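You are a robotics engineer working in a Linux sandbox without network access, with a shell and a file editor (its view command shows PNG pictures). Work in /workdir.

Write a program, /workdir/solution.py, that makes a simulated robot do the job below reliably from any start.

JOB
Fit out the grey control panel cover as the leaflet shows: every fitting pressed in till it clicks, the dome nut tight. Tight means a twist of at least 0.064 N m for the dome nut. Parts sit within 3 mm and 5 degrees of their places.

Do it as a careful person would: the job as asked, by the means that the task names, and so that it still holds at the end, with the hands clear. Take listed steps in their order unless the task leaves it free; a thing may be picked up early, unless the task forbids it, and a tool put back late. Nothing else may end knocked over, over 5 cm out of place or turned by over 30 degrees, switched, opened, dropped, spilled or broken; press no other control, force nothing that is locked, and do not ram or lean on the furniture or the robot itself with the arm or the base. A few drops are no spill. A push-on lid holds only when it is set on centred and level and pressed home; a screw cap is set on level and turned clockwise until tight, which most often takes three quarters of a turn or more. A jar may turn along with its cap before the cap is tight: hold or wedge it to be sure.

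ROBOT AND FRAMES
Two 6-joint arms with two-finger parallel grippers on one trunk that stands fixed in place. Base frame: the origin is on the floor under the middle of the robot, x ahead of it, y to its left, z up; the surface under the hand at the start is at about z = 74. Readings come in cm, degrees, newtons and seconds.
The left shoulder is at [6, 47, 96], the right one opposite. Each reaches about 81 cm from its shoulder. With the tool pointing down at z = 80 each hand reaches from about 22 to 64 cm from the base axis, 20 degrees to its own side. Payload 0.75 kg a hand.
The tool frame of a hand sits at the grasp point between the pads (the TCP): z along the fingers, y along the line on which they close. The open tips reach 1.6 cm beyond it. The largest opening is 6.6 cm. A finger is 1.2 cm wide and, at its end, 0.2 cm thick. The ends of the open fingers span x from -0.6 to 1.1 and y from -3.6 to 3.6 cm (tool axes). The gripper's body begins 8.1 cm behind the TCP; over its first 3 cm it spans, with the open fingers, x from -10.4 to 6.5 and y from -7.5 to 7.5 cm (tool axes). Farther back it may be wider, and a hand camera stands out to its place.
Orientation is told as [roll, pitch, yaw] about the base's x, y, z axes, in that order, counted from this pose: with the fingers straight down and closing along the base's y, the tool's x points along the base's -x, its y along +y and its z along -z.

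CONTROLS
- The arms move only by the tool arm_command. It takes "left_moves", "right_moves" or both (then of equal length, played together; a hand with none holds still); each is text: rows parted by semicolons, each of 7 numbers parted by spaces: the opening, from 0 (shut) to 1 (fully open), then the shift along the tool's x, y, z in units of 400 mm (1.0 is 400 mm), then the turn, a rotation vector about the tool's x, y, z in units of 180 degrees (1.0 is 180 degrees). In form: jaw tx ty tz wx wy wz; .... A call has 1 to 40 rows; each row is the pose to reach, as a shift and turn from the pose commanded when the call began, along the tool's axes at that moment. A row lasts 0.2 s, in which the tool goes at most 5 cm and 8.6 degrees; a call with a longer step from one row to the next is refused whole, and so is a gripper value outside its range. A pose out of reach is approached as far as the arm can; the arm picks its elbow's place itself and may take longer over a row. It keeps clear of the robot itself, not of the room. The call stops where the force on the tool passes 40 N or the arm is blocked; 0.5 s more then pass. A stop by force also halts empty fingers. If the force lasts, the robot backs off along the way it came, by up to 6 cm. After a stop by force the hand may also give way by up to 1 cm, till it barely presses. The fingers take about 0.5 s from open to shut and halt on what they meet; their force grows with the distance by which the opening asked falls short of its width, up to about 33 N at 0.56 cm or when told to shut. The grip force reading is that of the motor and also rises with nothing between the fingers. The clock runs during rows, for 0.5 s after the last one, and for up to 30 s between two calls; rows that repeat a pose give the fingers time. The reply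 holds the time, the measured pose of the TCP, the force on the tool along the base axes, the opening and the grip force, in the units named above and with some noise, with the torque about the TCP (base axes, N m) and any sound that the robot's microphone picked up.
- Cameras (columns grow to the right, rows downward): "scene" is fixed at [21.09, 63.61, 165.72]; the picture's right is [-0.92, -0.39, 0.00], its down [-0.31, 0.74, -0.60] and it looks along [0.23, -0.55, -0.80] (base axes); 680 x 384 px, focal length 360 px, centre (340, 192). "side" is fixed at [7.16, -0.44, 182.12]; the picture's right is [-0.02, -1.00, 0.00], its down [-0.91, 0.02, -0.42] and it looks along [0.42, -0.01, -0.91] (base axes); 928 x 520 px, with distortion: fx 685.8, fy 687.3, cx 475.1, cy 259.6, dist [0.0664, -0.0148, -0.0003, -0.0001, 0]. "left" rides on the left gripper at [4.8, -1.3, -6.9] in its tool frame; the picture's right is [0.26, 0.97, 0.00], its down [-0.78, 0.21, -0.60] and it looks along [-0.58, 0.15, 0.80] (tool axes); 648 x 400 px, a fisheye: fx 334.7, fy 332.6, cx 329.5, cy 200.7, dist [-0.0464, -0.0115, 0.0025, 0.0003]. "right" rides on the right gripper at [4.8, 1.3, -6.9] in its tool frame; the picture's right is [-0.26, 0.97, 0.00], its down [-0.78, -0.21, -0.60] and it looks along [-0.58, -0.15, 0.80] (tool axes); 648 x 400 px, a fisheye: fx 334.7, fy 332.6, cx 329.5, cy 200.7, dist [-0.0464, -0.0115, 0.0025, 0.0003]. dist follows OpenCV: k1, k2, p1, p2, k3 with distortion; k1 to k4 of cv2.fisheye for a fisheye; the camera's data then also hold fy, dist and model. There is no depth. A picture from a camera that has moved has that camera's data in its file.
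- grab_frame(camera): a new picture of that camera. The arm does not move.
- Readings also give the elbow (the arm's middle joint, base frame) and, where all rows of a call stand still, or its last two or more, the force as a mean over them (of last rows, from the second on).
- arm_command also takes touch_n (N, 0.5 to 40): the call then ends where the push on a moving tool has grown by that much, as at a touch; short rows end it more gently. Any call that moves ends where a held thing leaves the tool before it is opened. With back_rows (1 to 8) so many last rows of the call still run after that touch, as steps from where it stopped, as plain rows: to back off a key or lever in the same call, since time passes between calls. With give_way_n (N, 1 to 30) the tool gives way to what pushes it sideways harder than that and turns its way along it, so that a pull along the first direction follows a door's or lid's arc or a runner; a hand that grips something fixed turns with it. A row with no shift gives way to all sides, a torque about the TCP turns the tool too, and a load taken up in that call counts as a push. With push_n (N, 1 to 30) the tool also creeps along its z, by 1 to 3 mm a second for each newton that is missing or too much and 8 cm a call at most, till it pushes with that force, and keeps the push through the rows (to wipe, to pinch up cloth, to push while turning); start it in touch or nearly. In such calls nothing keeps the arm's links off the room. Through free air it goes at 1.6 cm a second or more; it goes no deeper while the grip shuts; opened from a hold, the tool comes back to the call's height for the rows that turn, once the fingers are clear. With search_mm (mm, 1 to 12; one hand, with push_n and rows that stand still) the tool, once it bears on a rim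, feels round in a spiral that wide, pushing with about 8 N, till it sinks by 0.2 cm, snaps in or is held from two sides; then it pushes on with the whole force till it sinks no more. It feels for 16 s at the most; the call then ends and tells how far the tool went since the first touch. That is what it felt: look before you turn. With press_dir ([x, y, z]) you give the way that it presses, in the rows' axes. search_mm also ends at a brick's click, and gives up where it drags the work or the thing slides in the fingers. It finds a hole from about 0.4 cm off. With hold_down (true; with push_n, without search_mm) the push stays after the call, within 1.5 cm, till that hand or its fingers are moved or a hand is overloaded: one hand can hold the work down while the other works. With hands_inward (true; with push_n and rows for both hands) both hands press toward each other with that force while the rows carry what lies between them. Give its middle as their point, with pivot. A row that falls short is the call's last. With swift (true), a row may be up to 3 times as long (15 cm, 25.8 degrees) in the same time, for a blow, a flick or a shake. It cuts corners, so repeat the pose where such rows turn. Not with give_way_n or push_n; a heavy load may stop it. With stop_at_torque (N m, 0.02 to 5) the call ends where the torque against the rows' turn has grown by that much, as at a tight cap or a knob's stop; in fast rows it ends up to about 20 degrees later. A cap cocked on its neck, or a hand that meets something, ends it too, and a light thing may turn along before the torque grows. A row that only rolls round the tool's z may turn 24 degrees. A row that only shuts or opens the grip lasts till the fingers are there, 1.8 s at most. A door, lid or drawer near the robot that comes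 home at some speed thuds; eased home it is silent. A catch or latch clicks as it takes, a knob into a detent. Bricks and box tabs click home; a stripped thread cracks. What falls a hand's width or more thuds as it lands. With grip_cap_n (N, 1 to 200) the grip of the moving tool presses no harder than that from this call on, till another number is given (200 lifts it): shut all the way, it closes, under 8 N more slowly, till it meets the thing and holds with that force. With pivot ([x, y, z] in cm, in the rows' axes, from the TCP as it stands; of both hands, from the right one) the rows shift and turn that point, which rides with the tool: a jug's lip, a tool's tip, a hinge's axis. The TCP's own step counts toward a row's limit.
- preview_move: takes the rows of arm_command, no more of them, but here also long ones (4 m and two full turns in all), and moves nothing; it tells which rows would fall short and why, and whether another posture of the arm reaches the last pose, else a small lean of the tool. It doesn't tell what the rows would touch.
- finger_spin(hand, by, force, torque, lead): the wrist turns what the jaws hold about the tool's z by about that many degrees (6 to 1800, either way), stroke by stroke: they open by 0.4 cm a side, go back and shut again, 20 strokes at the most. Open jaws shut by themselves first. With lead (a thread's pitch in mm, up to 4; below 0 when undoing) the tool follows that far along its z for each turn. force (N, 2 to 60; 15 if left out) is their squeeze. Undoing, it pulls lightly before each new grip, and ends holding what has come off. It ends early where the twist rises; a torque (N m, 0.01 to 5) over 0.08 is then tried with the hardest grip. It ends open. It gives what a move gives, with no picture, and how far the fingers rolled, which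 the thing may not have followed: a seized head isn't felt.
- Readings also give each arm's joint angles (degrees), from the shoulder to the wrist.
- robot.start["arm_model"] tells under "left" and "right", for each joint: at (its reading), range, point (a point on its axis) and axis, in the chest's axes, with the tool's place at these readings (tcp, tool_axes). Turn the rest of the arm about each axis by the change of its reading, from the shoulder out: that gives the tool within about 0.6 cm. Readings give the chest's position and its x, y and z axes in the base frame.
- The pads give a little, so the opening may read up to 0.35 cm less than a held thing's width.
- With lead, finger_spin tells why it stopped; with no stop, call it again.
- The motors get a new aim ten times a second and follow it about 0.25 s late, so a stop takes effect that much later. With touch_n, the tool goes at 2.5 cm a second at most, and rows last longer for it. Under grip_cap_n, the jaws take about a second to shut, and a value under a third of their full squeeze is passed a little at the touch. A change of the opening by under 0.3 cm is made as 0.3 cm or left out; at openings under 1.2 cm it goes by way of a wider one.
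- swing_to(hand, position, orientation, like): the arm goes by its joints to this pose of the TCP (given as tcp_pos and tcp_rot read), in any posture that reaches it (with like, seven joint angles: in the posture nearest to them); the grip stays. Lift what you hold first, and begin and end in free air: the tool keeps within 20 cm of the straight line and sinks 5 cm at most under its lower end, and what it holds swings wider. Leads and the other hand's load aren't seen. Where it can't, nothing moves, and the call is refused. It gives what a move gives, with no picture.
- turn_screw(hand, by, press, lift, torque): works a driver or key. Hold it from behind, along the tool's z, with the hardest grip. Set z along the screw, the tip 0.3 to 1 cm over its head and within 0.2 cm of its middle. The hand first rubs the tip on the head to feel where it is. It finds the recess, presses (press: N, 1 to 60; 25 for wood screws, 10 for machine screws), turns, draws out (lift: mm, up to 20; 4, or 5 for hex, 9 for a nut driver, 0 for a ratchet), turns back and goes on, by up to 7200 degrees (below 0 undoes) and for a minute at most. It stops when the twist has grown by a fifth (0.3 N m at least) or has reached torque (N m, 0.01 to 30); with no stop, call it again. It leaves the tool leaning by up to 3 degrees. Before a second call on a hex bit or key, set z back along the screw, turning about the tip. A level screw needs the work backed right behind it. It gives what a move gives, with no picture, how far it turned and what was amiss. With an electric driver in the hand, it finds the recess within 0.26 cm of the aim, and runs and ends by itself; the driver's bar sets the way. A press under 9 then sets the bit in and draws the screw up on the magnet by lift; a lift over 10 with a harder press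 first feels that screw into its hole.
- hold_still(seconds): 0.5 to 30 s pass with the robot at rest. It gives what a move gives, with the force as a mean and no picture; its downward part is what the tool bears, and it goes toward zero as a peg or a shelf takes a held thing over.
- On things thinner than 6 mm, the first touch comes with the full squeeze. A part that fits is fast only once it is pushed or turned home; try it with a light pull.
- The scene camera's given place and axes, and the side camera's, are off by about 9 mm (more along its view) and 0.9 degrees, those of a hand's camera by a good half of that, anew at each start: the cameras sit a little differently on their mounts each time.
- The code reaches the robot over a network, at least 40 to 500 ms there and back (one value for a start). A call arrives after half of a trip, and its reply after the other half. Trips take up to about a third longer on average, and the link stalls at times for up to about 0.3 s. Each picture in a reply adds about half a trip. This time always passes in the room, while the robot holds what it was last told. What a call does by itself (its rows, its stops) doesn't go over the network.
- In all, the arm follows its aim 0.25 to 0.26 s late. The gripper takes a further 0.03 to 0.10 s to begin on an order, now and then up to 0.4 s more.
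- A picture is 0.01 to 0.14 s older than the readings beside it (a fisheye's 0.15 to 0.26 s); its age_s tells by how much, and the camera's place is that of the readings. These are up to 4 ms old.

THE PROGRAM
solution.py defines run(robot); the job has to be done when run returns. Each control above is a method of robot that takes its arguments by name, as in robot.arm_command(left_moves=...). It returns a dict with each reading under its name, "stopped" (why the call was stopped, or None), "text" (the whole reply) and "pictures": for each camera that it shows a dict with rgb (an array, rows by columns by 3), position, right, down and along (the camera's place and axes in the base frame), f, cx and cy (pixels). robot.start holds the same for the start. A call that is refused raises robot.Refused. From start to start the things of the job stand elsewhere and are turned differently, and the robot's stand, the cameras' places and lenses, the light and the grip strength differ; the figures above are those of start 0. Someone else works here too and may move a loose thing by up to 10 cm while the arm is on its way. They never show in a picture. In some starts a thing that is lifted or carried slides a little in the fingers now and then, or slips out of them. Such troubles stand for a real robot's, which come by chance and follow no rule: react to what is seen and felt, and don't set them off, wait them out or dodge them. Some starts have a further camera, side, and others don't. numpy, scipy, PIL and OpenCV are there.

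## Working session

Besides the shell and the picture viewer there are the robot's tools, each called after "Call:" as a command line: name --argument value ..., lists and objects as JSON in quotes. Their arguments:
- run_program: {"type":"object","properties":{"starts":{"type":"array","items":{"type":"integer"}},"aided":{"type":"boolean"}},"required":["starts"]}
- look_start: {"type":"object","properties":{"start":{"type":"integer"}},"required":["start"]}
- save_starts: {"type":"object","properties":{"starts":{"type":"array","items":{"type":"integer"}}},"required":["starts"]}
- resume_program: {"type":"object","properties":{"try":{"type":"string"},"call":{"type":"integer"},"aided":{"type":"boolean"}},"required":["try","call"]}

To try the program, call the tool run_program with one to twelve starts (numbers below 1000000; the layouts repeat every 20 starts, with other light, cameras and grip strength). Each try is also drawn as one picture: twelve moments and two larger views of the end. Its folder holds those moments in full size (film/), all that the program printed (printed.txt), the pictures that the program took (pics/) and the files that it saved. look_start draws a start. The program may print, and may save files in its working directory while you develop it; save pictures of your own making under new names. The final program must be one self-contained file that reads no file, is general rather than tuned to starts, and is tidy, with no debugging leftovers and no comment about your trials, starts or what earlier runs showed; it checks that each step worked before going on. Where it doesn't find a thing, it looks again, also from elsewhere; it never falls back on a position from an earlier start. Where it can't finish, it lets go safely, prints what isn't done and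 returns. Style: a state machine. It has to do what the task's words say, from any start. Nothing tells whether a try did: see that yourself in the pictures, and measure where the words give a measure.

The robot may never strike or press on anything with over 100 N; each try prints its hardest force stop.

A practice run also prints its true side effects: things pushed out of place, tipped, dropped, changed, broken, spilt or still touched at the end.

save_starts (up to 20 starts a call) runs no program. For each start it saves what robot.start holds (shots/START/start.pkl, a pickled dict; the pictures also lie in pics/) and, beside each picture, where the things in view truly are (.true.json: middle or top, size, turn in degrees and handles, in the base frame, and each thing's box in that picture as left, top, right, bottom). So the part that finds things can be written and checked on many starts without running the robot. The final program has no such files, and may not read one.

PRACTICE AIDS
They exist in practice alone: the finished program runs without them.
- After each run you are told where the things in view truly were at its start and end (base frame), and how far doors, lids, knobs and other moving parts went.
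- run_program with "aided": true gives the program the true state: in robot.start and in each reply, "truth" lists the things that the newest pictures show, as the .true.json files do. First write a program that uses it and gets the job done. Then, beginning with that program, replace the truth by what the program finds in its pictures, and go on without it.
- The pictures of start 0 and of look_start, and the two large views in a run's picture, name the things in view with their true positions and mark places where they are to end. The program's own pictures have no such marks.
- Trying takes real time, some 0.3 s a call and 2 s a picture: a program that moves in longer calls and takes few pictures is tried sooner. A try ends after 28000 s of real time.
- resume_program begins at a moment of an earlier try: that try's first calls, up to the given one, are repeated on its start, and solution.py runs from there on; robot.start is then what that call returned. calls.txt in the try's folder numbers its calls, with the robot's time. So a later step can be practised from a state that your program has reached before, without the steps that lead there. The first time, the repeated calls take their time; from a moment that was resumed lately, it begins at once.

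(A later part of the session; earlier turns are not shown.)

```bash
cd /workdir; ls; wc -l src/*.py; cat src/g_job.py
```

```text
F.json
P.json
P2.json
__pycache__
ba.py
bak
cal.py
cam.py
collect.py
dev.py
drv.py
exp.py
fing.py
fit0.py
hands.pkl
kin.py
layouts.pkl
lb.sh
lg.sh
lib.py
mont.py
o1.txt
o2.txt
pics
pmodel.py
rec.py
res.sh
rp.py
runs
shots
sol_dev.py
solution.py
src
src_v1
start0
t1.py
t10.py
t11.py
t12.py
t13.py
t14.py
t15.py
t16.py
t17.py
t2.py
t3.py
t4.py
t5.py
t6.py
t7.py
t8.py
t9.py
tr.py
v
va.pkl
vb.pkl
vc.pkl
views0.pkl
views1.pkl
  108 src/a_geom.py
  137 src/b_model.py
  346 src/c_vision.py
  196 src/d_arms.py
  113 src/e_kit.py
  185 src/f_bench.py
  515 src/g_job.py
 1600 total
# ----------------------------------------------------------------- the job

RELAY = (33.0, 3.0)                          # where one hand stands a fitting for the other
HANDLE = {"left": (-7.0, 4.0), "right": (-7.0, -4.5)}    # an empty pocket near a board's middle
VIEWPOINTS = {                               # for each arm, over its board and over the cover
    "left": {"left": ((46, 33), (52, 38), (38, 28)), "cover": ((42, 10), (38, 4), (44, 18))},
    "right": {"right": ((46, -23), (52, -30), (38, -25)), "cover": ((42, -8), (36, -4), (44, -14))},
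}
PRESSED_BY_FINGERTIPS = ("grommet", "bezel", "window")   # too soft or too stiff to press home in the grip
MOST_PECKS, MOST_SETBACKS = 60, 6
ROLL = np.eye(6)[5]


def likeliest_hole(misses):
    """Where to try next, as an offset from the place where the hole was seen."""
    grid = np.mgrid[-0.6:0.601:0.025, -0.6:0.601:0.025]
    belief = (1 + (grid ** 2).sum(0) / 0.15 ** 2) ** -2
    for miss in misses:
        belief *= 1 - 0.9 * np.exp(-(((grid - miss[:, None, None]) ** 2).sum(0) / 0.1 ** 2) ** 2)
    return grid.reshape(2, -1)[:, cv2.GaussianBlur(belief, (0, 0), 3.0).argmax()]


def outward_from(side, point):
    """The level direction from a shoulder to a point."""
    direction = (point - SHOULDER[side]) * (1, 1, 0)
    return direction / np.linalg.norm(direction)


def facing_out(side, point, lean=0.0):
    """A hand's pose with its fingertips at a point and its camera looking away from the shoulder."""
    return leaning(math.degrees(math.atan2(*(SHOULDER[side] - point)[1::-1])), lean, point)


class Job:
    """The state machine. Each state is a method that returns the next state."""

    def __init__(self, robot):
        self.robot, self.bench = robot, Bench(robot)
        self.arm = self.bench.arms["left"]
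        self.part = self.plan = None         # the fitting in work, and how it is to be moved
        self.source = self.seat = None       # its pose before and after the move
        self.relay = None                    # where it is to stand on the table first
        self.dragged = {}                    # how far boards have been drawn nearer
        self.pecks, self.misses, self.drift = 0, [], np.zeros(2)         # of the search for its hole
        self.turned = 0.0                    # how far the nut has been screwed on

    # Helpers.

    def use(self, side):
        """Takes up work with one arm, with the other out of its way."""
        self.arm = self.bench.arms[side]
        self.park("left" if side == "right" else "right")
        return self.arm

    def park(self, side):
        arm, outward = self.bench.arms[side], OUTWARD[side]
        if outward * arm.tip[1] < 22:
            arm.travel(leaning(180 - 15 * outward, 0, (40, 36 * outward, 90)))

    def find(self, carrier):
        """Seeks a board or the cover from one viewpoint after another."""
        arm, bench = self.arm, self.bench
        for x, y in VIEWPOINTS[arm.side].get(carrier, ()):
            arm.travel(leaning(180, -5, (x, y, 101)))
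            view = View(self.robot, arm)
            if arm.mount is None and not bench.calibrate(view):
                note("not calibrated")  # dev
                continue
            for held in bench.on("hand"):
                view.hide(held)
            pose = bench.measure(view, carrier) if carrier in bench.found else None
            if pose is None:
                pose = bench.search(view, carrier)
            sketch(view, carrier)  # dev
            note("find", carrier, "%.2f" % view.drawing.score, bench.survey.state[12:])  # dev
            if pose is not None:
                return True
        return False

    def look(self, carrier):
        """A view of a board or the cover, and its pose (None if it isn't made out)."""
        view = View(self.robot, self.arm)
        pose = self.bench.measure(view, carrier)
        sketch(view, carrier)  # dev
        note(carrier, "%.2f" % view.drawing.score, "surprise %.1f" % getattr(view, "surprise", -1))  # dev
        return view, pose

    def sight(self):
        """The pose of the fitting under the hand, or None if it isn't there."""
        part = self.part
        if part.carrier == "table":
            view = View(self.robot, self.arm)
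            pose, score = self.bench.loose(view, part, part.pose, (0.4, 0.4, 0.02, 0.1, 0.1, part.play))
        else:
            view, base = self.look(part.carrier)
            if base is None:
                return None
            doubt = 0.3 if part.setbacks else 0.1
            pose, score = self.bench.refine(view, part, base, (doubt, doubt, 0.01, 0.1, 0.1, 5 * doubt * part.play))
        sketch(view, "part")  # dev
        note("part %.2f" % score, "off", to_twist(inverse(self.bench.where(part)) @ pose))  # dev
        return pose if score > 0.3 else None

    def holding(self):
        return 0.4 * self.plan.grasp.width < self.arm.opening < self.plan.grasp.width + 0.6

    def raised(self, height):
        """The hand's pose with the held fitting so high above its seat."""
        return shift(z=height) @ self.seat @ inverse(self.part.pose)

    def peeking(self):
        """A pose above the seat from which the camera sees the hole past the held fitting."""
        height = max(self.part.size.peg, 0.6) + 1.9
        hand = self.raised(height)
        aside = max(self.part.size.half) + 0.3 - height * math.tan(math.radians(30 - self.plan.grasp.lean))
        return shift(*(-np.clip(aside, 0.0, 1.5) * hand[:2, 0])) @ hand

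    def offset(self):
        """The twist from the seat to the held fitting, in the base's axes."""
        at = shift(*self.seat[:3, 3])
        return to_twist(inverse(at) @ self.arm.pose @ self.part.pose @ inverse(self.seat) @ at)

    def snapped(self):
        return self.arm.sounds[-1:] == ["snap"]

    def bear_down(self, most):
        """Pushes straight down, harder and harder, until a snap is heard."""
        arm, rest, force = self.arm, self.arm.aim, 0
        while not self.snapped() and force < most:
            harder = force + (6 if force else 12)
            forces = np.r_[np.linspace(force, harder, 4)[1:], harder]
            force = harder
            if arm.send([rest + arm.yielding((0, 0, -f)) for f in forces])["stopped"]:
                return
            note("force", force, arm.tip, arm.force)  # dev
        if force:
            arm.send([rest + arm.yielding((0, 0, -force / 2)), rest, rest])

    def let_go(self, clearance):
        """Stops pushing, opens the fingers by a clearance and draws them up."""
        arm = self.arm
        arm.relax()
        arm.grip(self.plan.grasp.width + clearance)
        arm.move(shift(z=self.part.size.height + 1.0) @ arm.pose)

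    def slide_board(self, side, by):
        """Draws a board along with the shut fingertips in an empty pocket."""
        arm = self.use(side)

        def hand(height):
            poses = [facing_out(side, apply(board, (*HANDLE[side], height)), lean) for lean in (0, -10, -20)]
            return next((pose for pose in poses if stretch(side, pose) < 56.5), poses[-1])

        arm.jaw = 0.0
        for _ in range(2):
            board = self.bench.place(side)
            arm.travel(hand(1.5))
            board = self.look(side)[1]
            if board is not None or not self.find(side):
                break
        if board is None:
            return False
        arm.move(hand(0.5), 0.5)
        arm.reach(hand(-0.65))
        note("hooked", arm.tip - apply(hand(-0.65), FINGERTIP), arm.force)  # dev
        before = arm.tip
        arm.reach(shift(*by) @ hand(-0.65), 0.4)
        note("drawn", arm.tip - before, "for", by, arm.force)  # dev
        arm.relax()
        moved = (arm.tip - before) * (1, 1, 0)
        arm.move(shift(z=5.0) @ arm.pose)
        self.bench.survey.locate(side, (*(board[:3, 3] + moved), yaw_of(board)), (0.7, 0.7, 0.05, 4.0))
        return self.look(side)[1] is not None or self.find(side)

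    def peck(self):
        """Sets the peg down lightly on the likeliest place of the hole, always from the
        same side so that the joints' friction acts alike. Returns how deep it went."""
        arm, peg, aside = self.arm, self.part.size.peg, likeliest_hole(self.misses)
        outward = outward_from(arm.side, self.seat[:3, 3])
        back = -0.35 * outward + 0.25 * np.cross(outward, (0, 0, 1))
        path = [shift(z=max(peg + 0.6 - self.offset()[2], 0.0)) @ arm.pose]
        for share, height in itertools.zip_longest((1, 1, 0.4), (0.9, 0.9, 0.7, 0.5, 0.35, 0.2, 0.05, -0.1, -0.25), fillvalue=0):
            path.append(shift(*(np.r_[aside - self.drift, 0] + share * back)) @ self.raised(peg + height))
        arm.follow([arm.joints_for(pose) for pose in path], push=4.0)
        landed = self.offset()
        note("peck", aside, "landed", landed, "depth %.2f" % (peg - landed[2]), "Fz %.0f" % arm.force[2])  # dev
        self.drift += 0.4 * np.clip(landed[:2] - aside, -0.2, 0.2)
        self.misses.append(landed[:2])
        self.pecks += 1
        return peg - landed[2]

    # States.

    def survey(self):
        """Finds both boards and the cover."""
        for side, carrier in (("right", "right"), ("right", "cover"), ("left", "cover"), ("left", "left")):
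            self.use(side)
            if not self.find(carrier) and carrier != "cover":
                return self.finish
        ready = "cover" in self.bench.found and all(arm.mount is not None for arm in self.bench.arms.values())
        return self.choose if ready else self.finish

    def choose(self):
        """Picks the next fitting in the leaflet's order, and the hand and grasp for it."""
        bench = self.bench
        waiting = [part for part in bench.parts if not part.done]
        if not waiting:
            return self.finish
        part = self.part = min(waiting, key=lambda p: (p.step, p is not self.part, p.carrier != self.arm.side))
        if part.setbacks > MOST_SETBACKS:
            return self.give_up
        source, seat = bench.where(part), bench.place("cover") @ part.seat
        self.plan, self.relay = plan_move(part, bench.arms, source, seat), None
        if self.plan.cost > 9:
            for yaw in (0,) if part.round else range(-30, 31, 15):
                stand = level(*RELAY, TABLE + part.size.peg, yaw)
                first, second = plan_move(part, bench.arms, source, stand), plan_move(part, bench.arms, stand, seat)
                total = 4 + 0.4 * first.cost + second.cost
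                if total < self.plan.cost and math.dist(source[:2, 3], RELAY) > 3:
                    self.plan, self.relay = first._replace(cost=total), stand
        note("PLAN", part.kind, self.plan.side, "%.1f" % self.plan.cost, self.plan.grasp, "relay" if self.relay is not None else "")  # dev
        far = self.plan.side is None or (part.carrier not in self.dragged and stretch(
            self.plan.side, hand_on(source @ self.plan.source, self.plan.grasp)) > 58)
        if far and part.carrier in BOARDS and part.step > 4:
            return self.draw_nearer
        if self.plan.side is None:
            return self.give_up
        self.use(self.plan.side)
        return self.approach

    def draw_nearer(self):
        """Brings a board's far pockets within easy reach."""
        side, place = self.part.carrier, self.bench.where(self.part)[:3, 3]
        distance = np.clip(math.dist(place[:2], SHOULDER[side][:2]) - 56.0, 2.0, 10.0)
        by = -distance * outward_from(side, apply(self.bench.place(side), (*HANDLE[side], 0)))
        if side in self.dragged:
            self.part.setbacks += 3
        self.dragged[side] = self.dragged.get(side, 0.0) + by
        return self.choose if self.slide_board(side, by) else self.give_up

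    def approach(self):
        """Brings the open fingers down around the fitting, by sight."""
        part, arm, plan = self.part, self.arm, self.plan
        arm.jaw = min(plan.grasp.width + 1.4, FULL_OPENING)
        above = shift(z=part.size.height + 1.0)
        arm.travel(above @ hand_on(self.bench.where(part) @ plan.source, plan.grasp))
        for _ in range(3):
            self.source = self.sight()
            if self.source is None:
                return self.seek
            goal = hand_on(self.source @ plan.source, plan.grasp)
            miss = to_twist(inverse(shift(*arm.tip)) @ arm.pose @ inverse(above @ goal) @ shift(*arm.tip))
            note("miss", miss)  # dev
            if np.abs(miss[:3]).max() < 0.6 and np.abs(miss[3:]).max() < 2.5:
                break
            arm.move(above @ goal, 0.5)
        if np.hypot(*miss[:2]) > 0.25:
            arm.move(shift(z=-0.6) @ above @ goal)
        arm.settle(goal, 0.15, 0.13, 3)
        note("down", arm.tip - apply(goal, FINGERTIP))  # dev
        return self.grasp

    def seek(self):
        """Looks from higher up for a fitting that isn't where it was thought to be."""
        bench, part, arm = self.bench, self.part, self.arm
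        carrier, last = part.carrier, arm.pose @ part.pose if part.carrier == "hand" else bench.where(part)
        note("RESULT seek", part.kind, carrier, last[:3, 3])  # dev
        part.carrier, part.setbacks, arm.jaw = None, part.setbacks + 1, FULL_OPENING
        outward = outward_from(arm.side, last[:3, 3])
        for back, aside in ((14, 0), (22, 0), (10, 9), (10, -9)):
            point = np.r_[last[:2, 3], 92.0] - back * outward + aside * np.cross(outward, (0, 0, 1))
            if strain(arm.side, facing_out(arm.side, point)) == math.inf:
                continue
            arm.travel(facing_out(arm.side, point))
            view = View(self.robot, arm)
            if carrier in bench.found:
                base = bench.measure(view, carrier)
                if base is None:
                    base = bench.search(view, carrier)
                sketch(view, "seek")  # dev
                if base is not None:
                    part.carrier = carrier
                    score = bench.refine(view, part, base, (0.1, 0.1, 0.01, 0.1, 0.1, part.play))[1]
                    note("still there? %.2f" % score)  # dev
                    if score > 0.5:
                        return self.choose
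                    part.carrier = None
            if bench.spot(view, part, last):
                return self.choose
        return self.give_up

    def grasp(self):
        part, arm, plan = self.part, self.arm, self.plan
        arm.grip(0, grip_cap_n={"grommet": 6, "nut": 20}.get(part.kind, 200))
        note("opening", arm.opening, "for", plan.grasp.width)  # dev
        if not self.holding():
            self.let_go(1.4)
            return self.seek
        # The pads square the fitting up between them; along them it stays where it was.
        meant = hand_on(self.source @ plan.source, plan.grasp) @ shift(*FINGERTIP)
        slip = to_twist(inverse(arm.pose @ shift(*FINGERTIP)) @ meant)
        note("slip", slip)  # dev
        part.carrier = "hand"
        part.pose = (shift(*FINGERTIP) @ from_twist(slip * (1, 0, 1, 0, 1, 0)) @ shift(*-FINGERTIP)
                     @ inverse(hand_on(np.eye(4), plan.grasp)))
        self.pecks, self.misses, self.drift = 0, [], np.zeros(2)
        return self.carry

    def carry(self):
        part, arm = self.part, self.arm
        place = self.bench.place("cover") @ part.seat if self.relay is None else self.relay
        if part.kind == "nut":               # leave the wrist room to turn it
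            rolls = [backward(arm.side, place @ choice @ inverse(part.pose))[5] for choice in turns(part)]
            self.plan = self.plan._replace(target=turns(part)[np.abs(np.add(rolls, 125)).argmin()])
        self.seat = place @ self.plan.target
        lift = arm.line(arm.pose, shift(z=part.size.peg + 0.6) @ arm.pose, 0.5)
        arm.travel(self.peeking() if self.relay is None else self.raised(1.5), path=lift)
        if not self.holding():
            return self.seek
        return self.aim if self.relay is None else self.stand

    def stand(self):
        """Stands the fitting on the table for the other hand."""
        part, arm = self.part, self.arm
        view = View(self.robot, arm)
        part.pose = self.bench.in_hand(view, part)
        sketch(view, "held")  # dev
        arm.move(self.raised(0.5))
        arm.reach(self.raised(-0.3), 0.15)
        note("stood", self.offset())  # dev
        if not self.holding():
            return self.seek
        pose = arm.pose @ part.pose @ inverse(self.plan.target)
        self.bench.put(part, "table", level(*pose[:2, 3], self.seat[2, 3], 0 if part.round else yaw_of(pose)))
        self.let_go(1.4)
        return self.choose

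    def aim(self):
        """Sees how the fitting lies in the hand and where its hole is."""
        bench, part, arm = self.bench, self.part, self.arm
        view = View(self.robot, arm)
        before, part.pose = part.pose, bench.in_hand(view, part)
        sketch(view, "held")  # dev
        view.hide(part)
        cover = bench.measure(view, "cover", focus=part.seat[:3, 3])
        sketch(view, "cover")  # dev
        note("cover %.2f" % view.drawing.score, "surprise %.1f" % getattr(view, "surprise", -1))  # dev
        if cover is None:
            part.setbacks += 1
            if part.setbacks > MOST_SETBACKS or not self.find("cover"):
                return self.give_up
            self.seat = bench.place("cover") @ part.seat @ self.plan.target
            arm.travel(shift(z=0.5 * part.setbacks) @ self.peeking())
            return self.aim
        seat, end = cover @ part.seat @ self.plan.target, (0, 0, -part.size.peg)
        change = apply(arm.pose @ part.pose, end) - apply(arm.pose @ before, end) - (seat - self.seat)[:3, 3]
        note("vs survey", to_twist(inverse(bench.place("cover") @ part.seat) @ cover @ part.seat), "change", change)  # dev
        if self.misses and np.hypot(*change[:2]) < 0.12:
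            part.pose = before               # nothing new: the misses so far still count
        else:
            self.seat, self.misses = seat, []
        arm.sounds.clear()
        arm.move(self.raised(max(part.size.peg, 0.6) + 0.9), 0.5)
        return self.start_nut if part.kind == "nut" else self.insert

    def insert(self):
        depth = self.peck()
        if not self.holding():
            return self.seek
        if self.snapped() or depth > 0.45 or (depth > 0.25 and self.arm.force[2] < 7):
            return self.press
        return self.insert if self.pecks % 6 else self.back_off

    def back_off(self):
        """Lifts a fitting that hasn't found its hole, for another look."""
        self.arm.move(shift(z=self.part.size.peg + 0.9 - self.offset()[2]) @ self.arm.pose, 0.4)
        self.arm.move(self.peeking(), 0.5)
        if not self.holding():
            return self.seek
        return self.aim if self.pecks < MOST_PECKS else self.give_up

    def press(self):
        """Presses the fitting home while it is still held."""
        part, arm = self.part, self.arm
        arm.reach(shift(*self.offset()[:2]) @ self.raised(-0.1))
        note("home", self.offset(), arm.force)  # dev
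        if part.kind != "grommet" and not self.snapped() and self.offset()[2] > part.size.peg - 0.4:
            return self.back_off
        if part.kind not in PRESSED_BY_FINGERTIPS + ("collar",):
            self.bear_down(24)
        return self.release

    def release(self):
        part = self.part
        part.carrier, part.pose = "cover", part.seat
        self.let_go(1.0)
        part.done = self.snapped()
        note("RESULT", part.kind, part.done, self.pecks, self.arm.sounds)  # dev
        return self.choose if part.done else self.inspect if part.kind == "collar" else self.push

    def push(self):
        """Presses on a fitting in its hole with both fingertips until it clicks."""
        part = self.part
        plan = plan_push(part, self.bench.arms, self.seat)
        note("PUSH", plan.side, "%.1f" % plan.cost, plan.grasp)  # dev
        arm = self.use(plan.side)
        arm.jaw, goal = plan.grasp.width, hand_on(self.seat, plan.grasp)
        arm.travel(shift(z=1.2) @ goal, height=self.seat[2, 3] + part.size.height + 2.0)
        arm.move(shift(z=0.6) @ goal)
        note("above", arm.tip - apply(goal, FINGERTIP))  # dev
        arm.sounds.clear()
        arm.reach(goal)
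        note("on", arm.tip - apply(goal, FINGERTIP), arm.force)  # dev
        self.bear_down(30)
        arm.move(shift(z=2.0) @ arm.pose)
        part.done = self.snapped()
        note("RESULT pushed", part.kind, part.done)  # dev
        return self.choose if part.done else self.inspect

    def inspect(self):
        """Looks at a fitting that hasn't clicked. The collar never does: it only has to lie in
        its place. Any other is pressed once more, or taken out and put in again."""
        bench, part, arm = self.bench, self.part, self.arm
        arm.grip(FULL_OPENING)
        view, cover = self.look("cover")
        if cover is None:
            return self.seek
        pose, score = bench.refine(view, part, cover, (0.2, 0.2, 0.4, 3.0, 3.0, part.play))
        sketch(view, "seated")  # dev
        off = to_twist(inverse(cover @ part.seat) @ pose)
        note("RESULT inspect %.2f" % score, off)  # dev
        if score < 0.3:
            return self.seek
        in_hole = np.hypot(*off[:2]) < 0.3 and off[2] < 0.6 * part.size.peg
        if in_hole and part.kind == "collar":
            part.done = True
            return self.choose
        part.setbacks += 1
        if in_hole and part.setbacks % 2:
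            self.seat = cover @ part.seat
            return self.push
        part.pose = inverse(cover) @ pose
        return self.choose

    def start_nut(self):
        """Sets the nut level on the gland's thread."""
        arm = self.arm
        arm.settle(self.raised(1.25), 0.08, 0.2, 3)
        note("above", self.offset())  # dev
        arm.reach(self.raised(0.25), 0.15)
        note("landed", self.offset(), arm.force)  # dev
        self.turned = 0.0
        return self.screw

    def screw(self):
        """Turns the nut clockwise by one stroke of the wrist."""
        arm, start = self.arm, self.arm.joints[5]
        step = 10.0 if self.turned < 800 else 6.0
        reply = arm.send([arm.aim + ROLL * a for a in np.arange(step, max(150 - start, 2 * step), step)], stop_at_torque=0.13)
        self.turned += arm.joints[5] - start
        note("turned %.0f" % self.turned, self.offset()[:3], arm.force, reply[arm.side + "_wrist_torque"], arm.opening, arm.sounds)  # dev
        if not self.holding():
            return self.seek
        return self.tighten if reply["stopped"] else self.regrip

    def tighten(self):
        """Turns on in small steps until the wrist feels well over the twist that is asked for."""
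        arm = self.arm
        for _ in range(6):
            before = arm.joints[5]  # dev
            twist = arm.send([arm.aim + ROLL * 1.2] * 4)[arm.side + "_wrist_torque"][2]
            note("twist", twist, "lag %.2f" % (arm.aim[5] - arm.joints[5]), "moved %.2f" % (arm.joints[5] - before))  # dev
            if twist > 0.2:
                self.part.carrier, self.part.pose = "cover", self.part.seat
                self.let_go(1.4)
                self.part.done = arm.sounds[-1:] != ["pop"]
                note("RESULT nut", self.part.done, self.turned, arm.sounds)  # dev
                return self.choose if self.part.done else self.push
        return self.regrip

    def regrip(self):
        """Winds the wrist back for another stroke, if it has run out of travel."""
        arm = self.arm
        if self.turned > 2000:
            return self.give_up
        if arm.joints[5] > 100:
            arm.relax()
            arm.grip(self.plan.grasp.width + 1.4)
            arm.send([arm.aim - ROLL * 300] * 2)
            arm.grip(0)
            note("regrip", self.offset()[:3], arm.opening)  # dev
        arm.send([arm.aim + arm.yielding((0, 0, -6))] * 2)
        return self.screw

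    def give_up(self):
        """Sets down what the hand still holds."""
        part, arm = self.part, self.arm
        note("RESULT GIVE UP", part.kind, part.carrier, arm.opening)  # dev
        if part.carrier == "hand" and self.holding():
            self.seat = level(*RELAY, TABLE + part.size.peg, yaw_of(self.seat))
            arm.travel(self.raised(1.5))
            arm.reach(self.raised(-0.2))
            self.let_go(1.4)
        return self.finish

    def finish(self):
        """Puts the boards back, takes the hands away and tells what isn't done."""
        for side, by in self.dragged.items():
            if not self.slide_board(side, -by):
                print(f"The {side} board may not be back in its place.")
        for side, arm in self.bench.arms.items():
            arm.travel(leaning(180 - 15 * OUTWARD[side], 0, (40, 36 * OUTWARD[side], 92)))
        missing = [part.kind for part in self.bench.parts if not part.done]
        print("Not fitted: " + ", ".join(missing) + "." if missing else "All fittings are in and the dome nut is tight.")
        return None
```

```bash
cd /workdir; cat src/d_arms.py; cat drv.py; cat sol_dev.py; cat lib.py; cat rec.py
```

```text
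# -------------------------------------------------------------------- arms

FULL_OPENING = 6.59
CRUISE = 85.5                                # height of the fingertips on their way
SAG = np.array([0.0, -0.35, -0.15, 0.0, 0.0, 0.0])       # how far a motor's aim leads its joint at rest
PLAY = np.array([0.1, 0.85, 0.5, 0.15, 0.25, 0.15])      # and by how much more while it moves
STIFFNESS = np.array([43.0, 265.0, 227.0, 10.4, 37.0, 10.4])     # of the joints, N m per radian


class Survey:
    """A Kalman filter over the zero errors of the joints and over the places
    (x, y, z, yaw) of the two boards and the cover."""

    ZEROS = {"left": slice(0, 6), "right": slice(6, 12)}
    PLACES = {"left": slice(12, 16), "right": slice(16, 20), "cover": slice(20, 24)}
    NOISE = np.array([0.1, 0.1, 0.1, 0.3, 0.3, 0.3])

    def __init__(self):
        self.state = np.zeros(24)
        self.covariance = np.diag(np.r_[np.tile([1.5, 1.2, 1.5, 3.0, 3.0, 2.0], 2), np.ones(12)] ** 2)

    def zero(self, side):
        return self.state[self.ZEROS[side]]

    def place(self, name):
        return level(*self.state[self.PLACES[name]])

    def locate(self, name, place, spread):
        """Forgets where a thing was and starts again from a rough place."""
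        slot = self.PLACES[name]
        self.state[slot] = place
        self.covariance[slot, :] = self.covariance[:, slot] = 0.0
        self.covariance[slot, slot] = np.diag(np.square(spread))

    def _mismatch(self, state, arm, name, seen):
        """The twist about the fingertips from where a thing should be to where it was seen."""
        hand = forward(arm.side, arm.joints + state[self.ZEROS[arm.side]])
        pivot = shift(*apply(hand, FINGERTIP))
        return to_twist(inverse(pivot) @ hand @ seen @ inverse(level(*state[self.PLACES[name]])) @ pivot)

    def _slope(self, state, arm, name, seen):
        base, slope = self._mismatch(state, arm, name, seen), np.zeros((6, 24))
        for i in np.r_[self.ZEROS[arm.side], self.PLACES[name]]:
            slope[:, i] = (self._mismatch(state + 1e-4 * np.eye(24)[i], arm, name, seen) - base) / 1e-4
        return base, slope

    def spread(self, arm, name):
        """How far a thing may be seen off its place, as a twist about the fingertips."""
        _, slope = self._slope(self.state, arm, name, inverse(arm.pose) @ self.place(name))
        return np.sqrt(np.diag(slope @ self.covariance @ slope.T) + self.NOISE ** 2)

    def loosen(self, name, distance):
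        """Allows for a thing having been nudged."""
        slot = self.PLACES[name]
        self.covariance[slot, slot] += np.diag(np.square([distance, distance, 0.0, 3 * distance]))

    def surprise(self, arm, name, seen, covariance):
        """How many standard deviations lie between a sighting and what was expected."""
        mismatch, slope = self._slope(self.state, arm, name, seen)
        total = slope @ self.covariance @ slope.T + covariance + np.diag(self.NOISE ** 2)
        return math.sqrt(mismatch @ np.linalg.solve(total, mismatch))

    def update(self, arm, name, seen, covariance):
        state = self.state
        for _ in range(3):
            mismatch, slope = self._slope(state, arm, name, seen)
            total = slope @ self.covariance @ slope.T + covariance + np.diag(self.NOISE ** 2)
            gain = self.covariance @ slope.T @ np.linalg.inv(total)
            state = self.state - gain @ (mismatch + slope @ (self.state - state))
        self.state, self.covariance = state, self.covariance - gain @ total @ gain.T


class Arm:
    """One arm. Goals are true poses: the joints' zero errors and their
    friction are allowed for on the way to the motors."""

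    def __init__(self, robot, side, survey):
        self.robot, self.side, self.survey = robot, side, survey
        self.read(robot.start)
        self.aim, self.slack = self.joints + SAG, np.zeros(6)
        self.jaw = min(self.opening, FULL_OPENING)
        self.mount = None                    # the tool's pose in its camera's frame
        self.sounds = []                     # fittings snapping in and popping out

    def read(self, reply):
        axes = Rotation.from_euler("xyz", reply[self.side + "_tcp_rot"], degrees=True).as_matrix() @ DOWN
        self.reading = frame(axes, reply[self.side + "_tcp_pos"])
        self.joints = backward(self.side, self.reading)
        self.opening = reply[self.side + "_gripper_width"]
        self.force = np.array(reply.get(self.side + "_mean force", reply[self.side + "_ft_force"]))

    @property
    def pose(self):
        return forward(self.side, self.joints + self.survey.zero(self.side))

    @property
    def tip(self):
        return apply(self.pose, FINGERTIP)

    def joints_for(self, pose):
        return backward(self.side, pose) - self.survey.zero(self.side)

    def send(self, aims, **options):
        """Plays the motors' aims as rows, with more rows where a step is too long."""
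        path = [(self.aim, forward(self.side, self.aim))]
        for aim in aims:
            start = path[-1][0]
            step = to_twist(inverse(path[-1][1]) @ forward(self.side, aim))
            most = 22.0 if np.array_equal(aim[:5], start[:5]) else 7.8
            angle = max(np.linalg.norm(step[3:]), np.abs(aim - start).max())
            count = 1 + int(max(np.linalg.norm(step[:3]) / 4.5, angle / most))
            path += [(q, forward(self.side, q)) for q in np.linspace(start, aim, count + 1)[1:]]
        for first in range(0, len(path) - 1, 40):
            base, rows = inverse(path[first][1]), []
            for self.aim, pose in path[first + 1:first + 41]:
                twist = to_twist(base @ pose) / (40, 40, 40, 180, 180, 180)
                rows.append(" ".join(f"{value:.6f}" for value in (self.jaw / FULL_OPENING, *twist)))
            reply = self.robot.arm_command(**{self.side + "_moves": ";".join(rows)}, **options)
            self.read(reply)
            self.sounds += [sound for sound in ("snap", "pop") if sound in reply["text"].partition("heard")[2]]
            if reply["stopped"]:
                self.aim = self.joints + SAG + PLAY * self.slack
                break
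        return reply

    def follow(self, path, push=0.0):
        """Moves through a list of joint readings, leading each joint by its friction,
        and then pushes straight down with a force (N)."""
        previous, aims = self.joints, []
        for q in path:
            self.slack = np.clip(self.slack + (q - previous) / (0.03 + 0.1 * PLAY), -1, 1)
            aims.append(q + SAG + PLAY * self.slack)
            previous = q
        if push:
            aims += [aims[-1] + self.yielding((0, 0, -force)) for force in np.linspace(0, push, 4)[1:]]
        return self.send(aims + aims[-1:])

    def glide(self, path):
        """Follows a path that ends in free air, and learns from where the joints come to rest."""
        before = self.joints
        reply = self.follow(path)
        lead = self.aim - self.joints - SAG
        stuck = np.abs(self.joints - before) < 0.1
        self.slack = np.where(stuck, np.clip(lead / PLAY, -1, 1), self.slack)
        far = np.abs(self.joints - before).max() > 8
        self.aim = self.aim - (0.8 if far else 0.4) * (lead - PLAY * self.slack)
        return reply

    def line(self, start, goal, step):
        distance = np.linalg.norm(to_twist(inverse(start) @ goal) * (1, 1, 1, 0.4, 0.4, 0.4))
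        distance = max(distance, 0.35 * np.abs(backward(self.side, goal) - backward(self.side, start))[:3].max())
        return [self.joints_for(between(start, goal, f)) for f in np.linspace(0, 1, 2 + int(distance / step))[1:]]

    def move(self, goal, step=1.0):
        """Goes straight to a pose in free air."""
        return self.glide(self.line(self.pose, goal, step))

    def reach(self, goal, step=0.2):
        """Goes straight and slowly to a pose, expecting to touch something."""
        return self.follow(self.line(self.pose, goal, step))

    def relax(self):
        """Stops pushing."""
        self.slack = np.zeros(6)
        return self.send([self.joints + SAG] * 2)

    def settle(self, goal, sideways, upward, tries=4):
        """Goes straight to a pose, and again until the fingertips are that near it."""
        for _ in range(tries):
            self.move(goal)
            miss = self.tip - apply(goal, FINGERTIP)
            if np.hypot(*miss[:2]) < sideways and abs(miss[2]) < upward:
                return True
        return False

    def travel(self, goal, height=CRUISE, path=()):
        """Rises, swings over by the joints and comes down on the goal from above."""
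        start = forward(self.side, path[-1] + self.survey.zero(self.side)) if len(path) else self.pose
        low, high = (apply(p, FINGERTIP)[2] for p in (start, goal))
        up, over = shift(z=max(height - low, 0.0)) @ start, shift(z=max(height - high, 1.0)) @ goal
        a, b = backward(self.side, up), backward(self.side, over)
        count = 3 + int(max(np.linalg.norm(up[:3, 3] - over[:3, 3]) / 3.2, np.abs(b - a).max() / 6.0))
        swing = [forward(self.side, a + (b - a) * (f - 0.1 * math.sin(2 * math.pi * f)))
                 for f in np.linspace(0, 1, count + 1)[1:]]
        swing = [self.joints_for(shift(z=max(height - apply(p, FINGERTIP)[2], 0.0)) @ p) for p in swing]
        down = self.line(over, goal, 1.5)
        return self.glide(list(path) + self.line(start, up, 2.0) + swing + down + down[-1:])

    def grip(self, opening, rows=2, **options):
        self.jaw = min(opening, FULL_OPENING)
        return self.send([self.aim] * rows, **options)

    def yielding(self, force):
        """How far the joints give, in degrees, when the fingertips push with a force (N)."""
        lever = tip_jacobian(self.side, self.joints) * 0.573
        return np.degrees(lever.T @ force / STIFFNESS)
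# development driver: runs the state machine with logging
import lib
from rec import *
def drive(robot,setup=None,resume=None,hook=None):
    R=Rec(robot); lib.note=R.say; lib.sketch=R.show
    try:
        if resume:
            job,name=R.load(resume); state=getattr(job,name)
            for a in job.bench.arms.values(): a.read(robot.start)
        else: job=Job(R); state=job.survey
        if setup: state=setup(job,R) or state
        while state:
            name=state.__name__
            R.say('== '+name); R.keep((job,name),'_'+name)
            if hook: state=hook(job,R,state) or state
            if name in ('give_up','seek'): R.grab_frame(camera='side' if 'side' in robot.start['pictures'] else 'scene')
            state=state()
            if name=='give_up':
                job.part.done=True; job.part.carrier='lost'; state=job.choose
    except Exception: R.say(traceback.format_exc()); print('crashed')
    R.close()
def start_no(): return int(os.getcwd().split('start')[-1])
import sys; sys.path.insert(0,'/workdir')
from drv import *
def run(robot): drive(robot)
import os; os.environ["OMP_NUM_THREADS"]="1"
import itertools, math, numpy as np, cv2, glob, pickle, json, time, sys
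from collections import namedtuple
from scipy.spatial.transform import Rotation
np.set_printoptions(precision=2,suppress=True,linewidth=200)
for _f in sorted(glob.glob('/workdir/src/[a-z]_*.py')): exec(compile(open(_f).read(),_f,'exec'))
from mont import mont
def overlay(dr,scale=1.5):
    im=cv2.resize(dr.picture.data['rgb'][:,:,::-1],None,fx=scale,fy=scale,interpolation=cv2.INTER_CUBIC).copy()
    m=getattr(dr,'matched',np.ones(len(dr.pixels),bool))
    for p,ok in zip(dr.pixels,m): cv2.circle(im,tuple(np.round(((p+.5)*scale-.5)*8).astype(int)),8,(0,255,0) if ok else (0,0,255),-1,cv2.LINE_AA,3)
    return im
cv2.setNumThreads(1)
import types
View.drawing=types.SimpleNamespace(score=-1)
# development recorder
from lib import *
import os, traceback
class Rec:
    def __init__(s,robot,base=0):
        s._r=robot; s.start=robot.start; s.Refused=robot.Refused; s.n=base; s.f=open('dev.txt','a',buffering=1); s.t=robot.start['time_s']; s.w0=time.time(); s.hist=[]
    def say(s,*a): print('   ',*a,file=s.f)
    def __getattr__(s,name):
        if name.startswith('_'): raise AttributeError(name)
        def call(**kw):
            rep=getattr(s._r,name)(**kw); s.n+=1
            s.t=rep.get('time_s',s.t)
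            opts={k:v for k,v in kw.items() if not k.endswith('_moves')}
            line='#%d t=%.1f w=%.0f %s %s'%(s.n,s.t,time.time()-s.w0,name,opts or '')
            hs=[k[:-6] for k in kw if k.endswith('_moves')]+([kw['hand']] if 'hand' in kw else [])
            for h in hs:
                line+=' %s rows %d p%s F%s w%.2f g%.0f'%(h[0],kw.get(h+'_moves','').count(';')+1,rep[h+'_tcp_pos'],rep.get(h+'_mean force',rep[h+'_ft_force']),rep[h+'_gripper_width'],rep[h+'_grasp_force'])
            if rep.get('stopped'): line+=' STOP '+str(rep['stopped'])
            if name!='grab_frame':
                for l in rep['text'].split('\n'):
                    if l.strip() and not l.startswith(('left_','right_','time_s','chest','left joints','right joints')): line+='\n      >> '+l[:300]
            print(line,file=s.f)
            s.hist.append((s.n,name,kw,{k:v for k,v in rep.items() if k!='pictures'}))
            return rep
        return call
    def show(s,view,tag): 
        os.makedirs('ov',exist_ok=True)
        if hasattr(view.drawing,'pixels'): cv2.imwrite('ov/%03d_%s.jpg'%(s.n,tag),overlay(view.drawing,1.5),[1,88])
    def keep(s,obj,tag=''):
        os.makedirs('st',exist_ok=True)
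        class P(pickle.Pickler):
            def persistent_id(self,o): return 'robot' if o is s else None
        with open('st/%03d%s.pkl'%(s.n,tag),'wb') as f: P(f).dump(obj)
    def load(s,path):
        class U(pickle.Unpickler):
            def persistent_load(self,i): return s
        s.n=int(os.path.basename(path)[:-4].split('_')[0])
        return U(open(path,'rb')).load()
    def close(s): pickle.dump(s.hist,open('hist.pkl','wb'))
```

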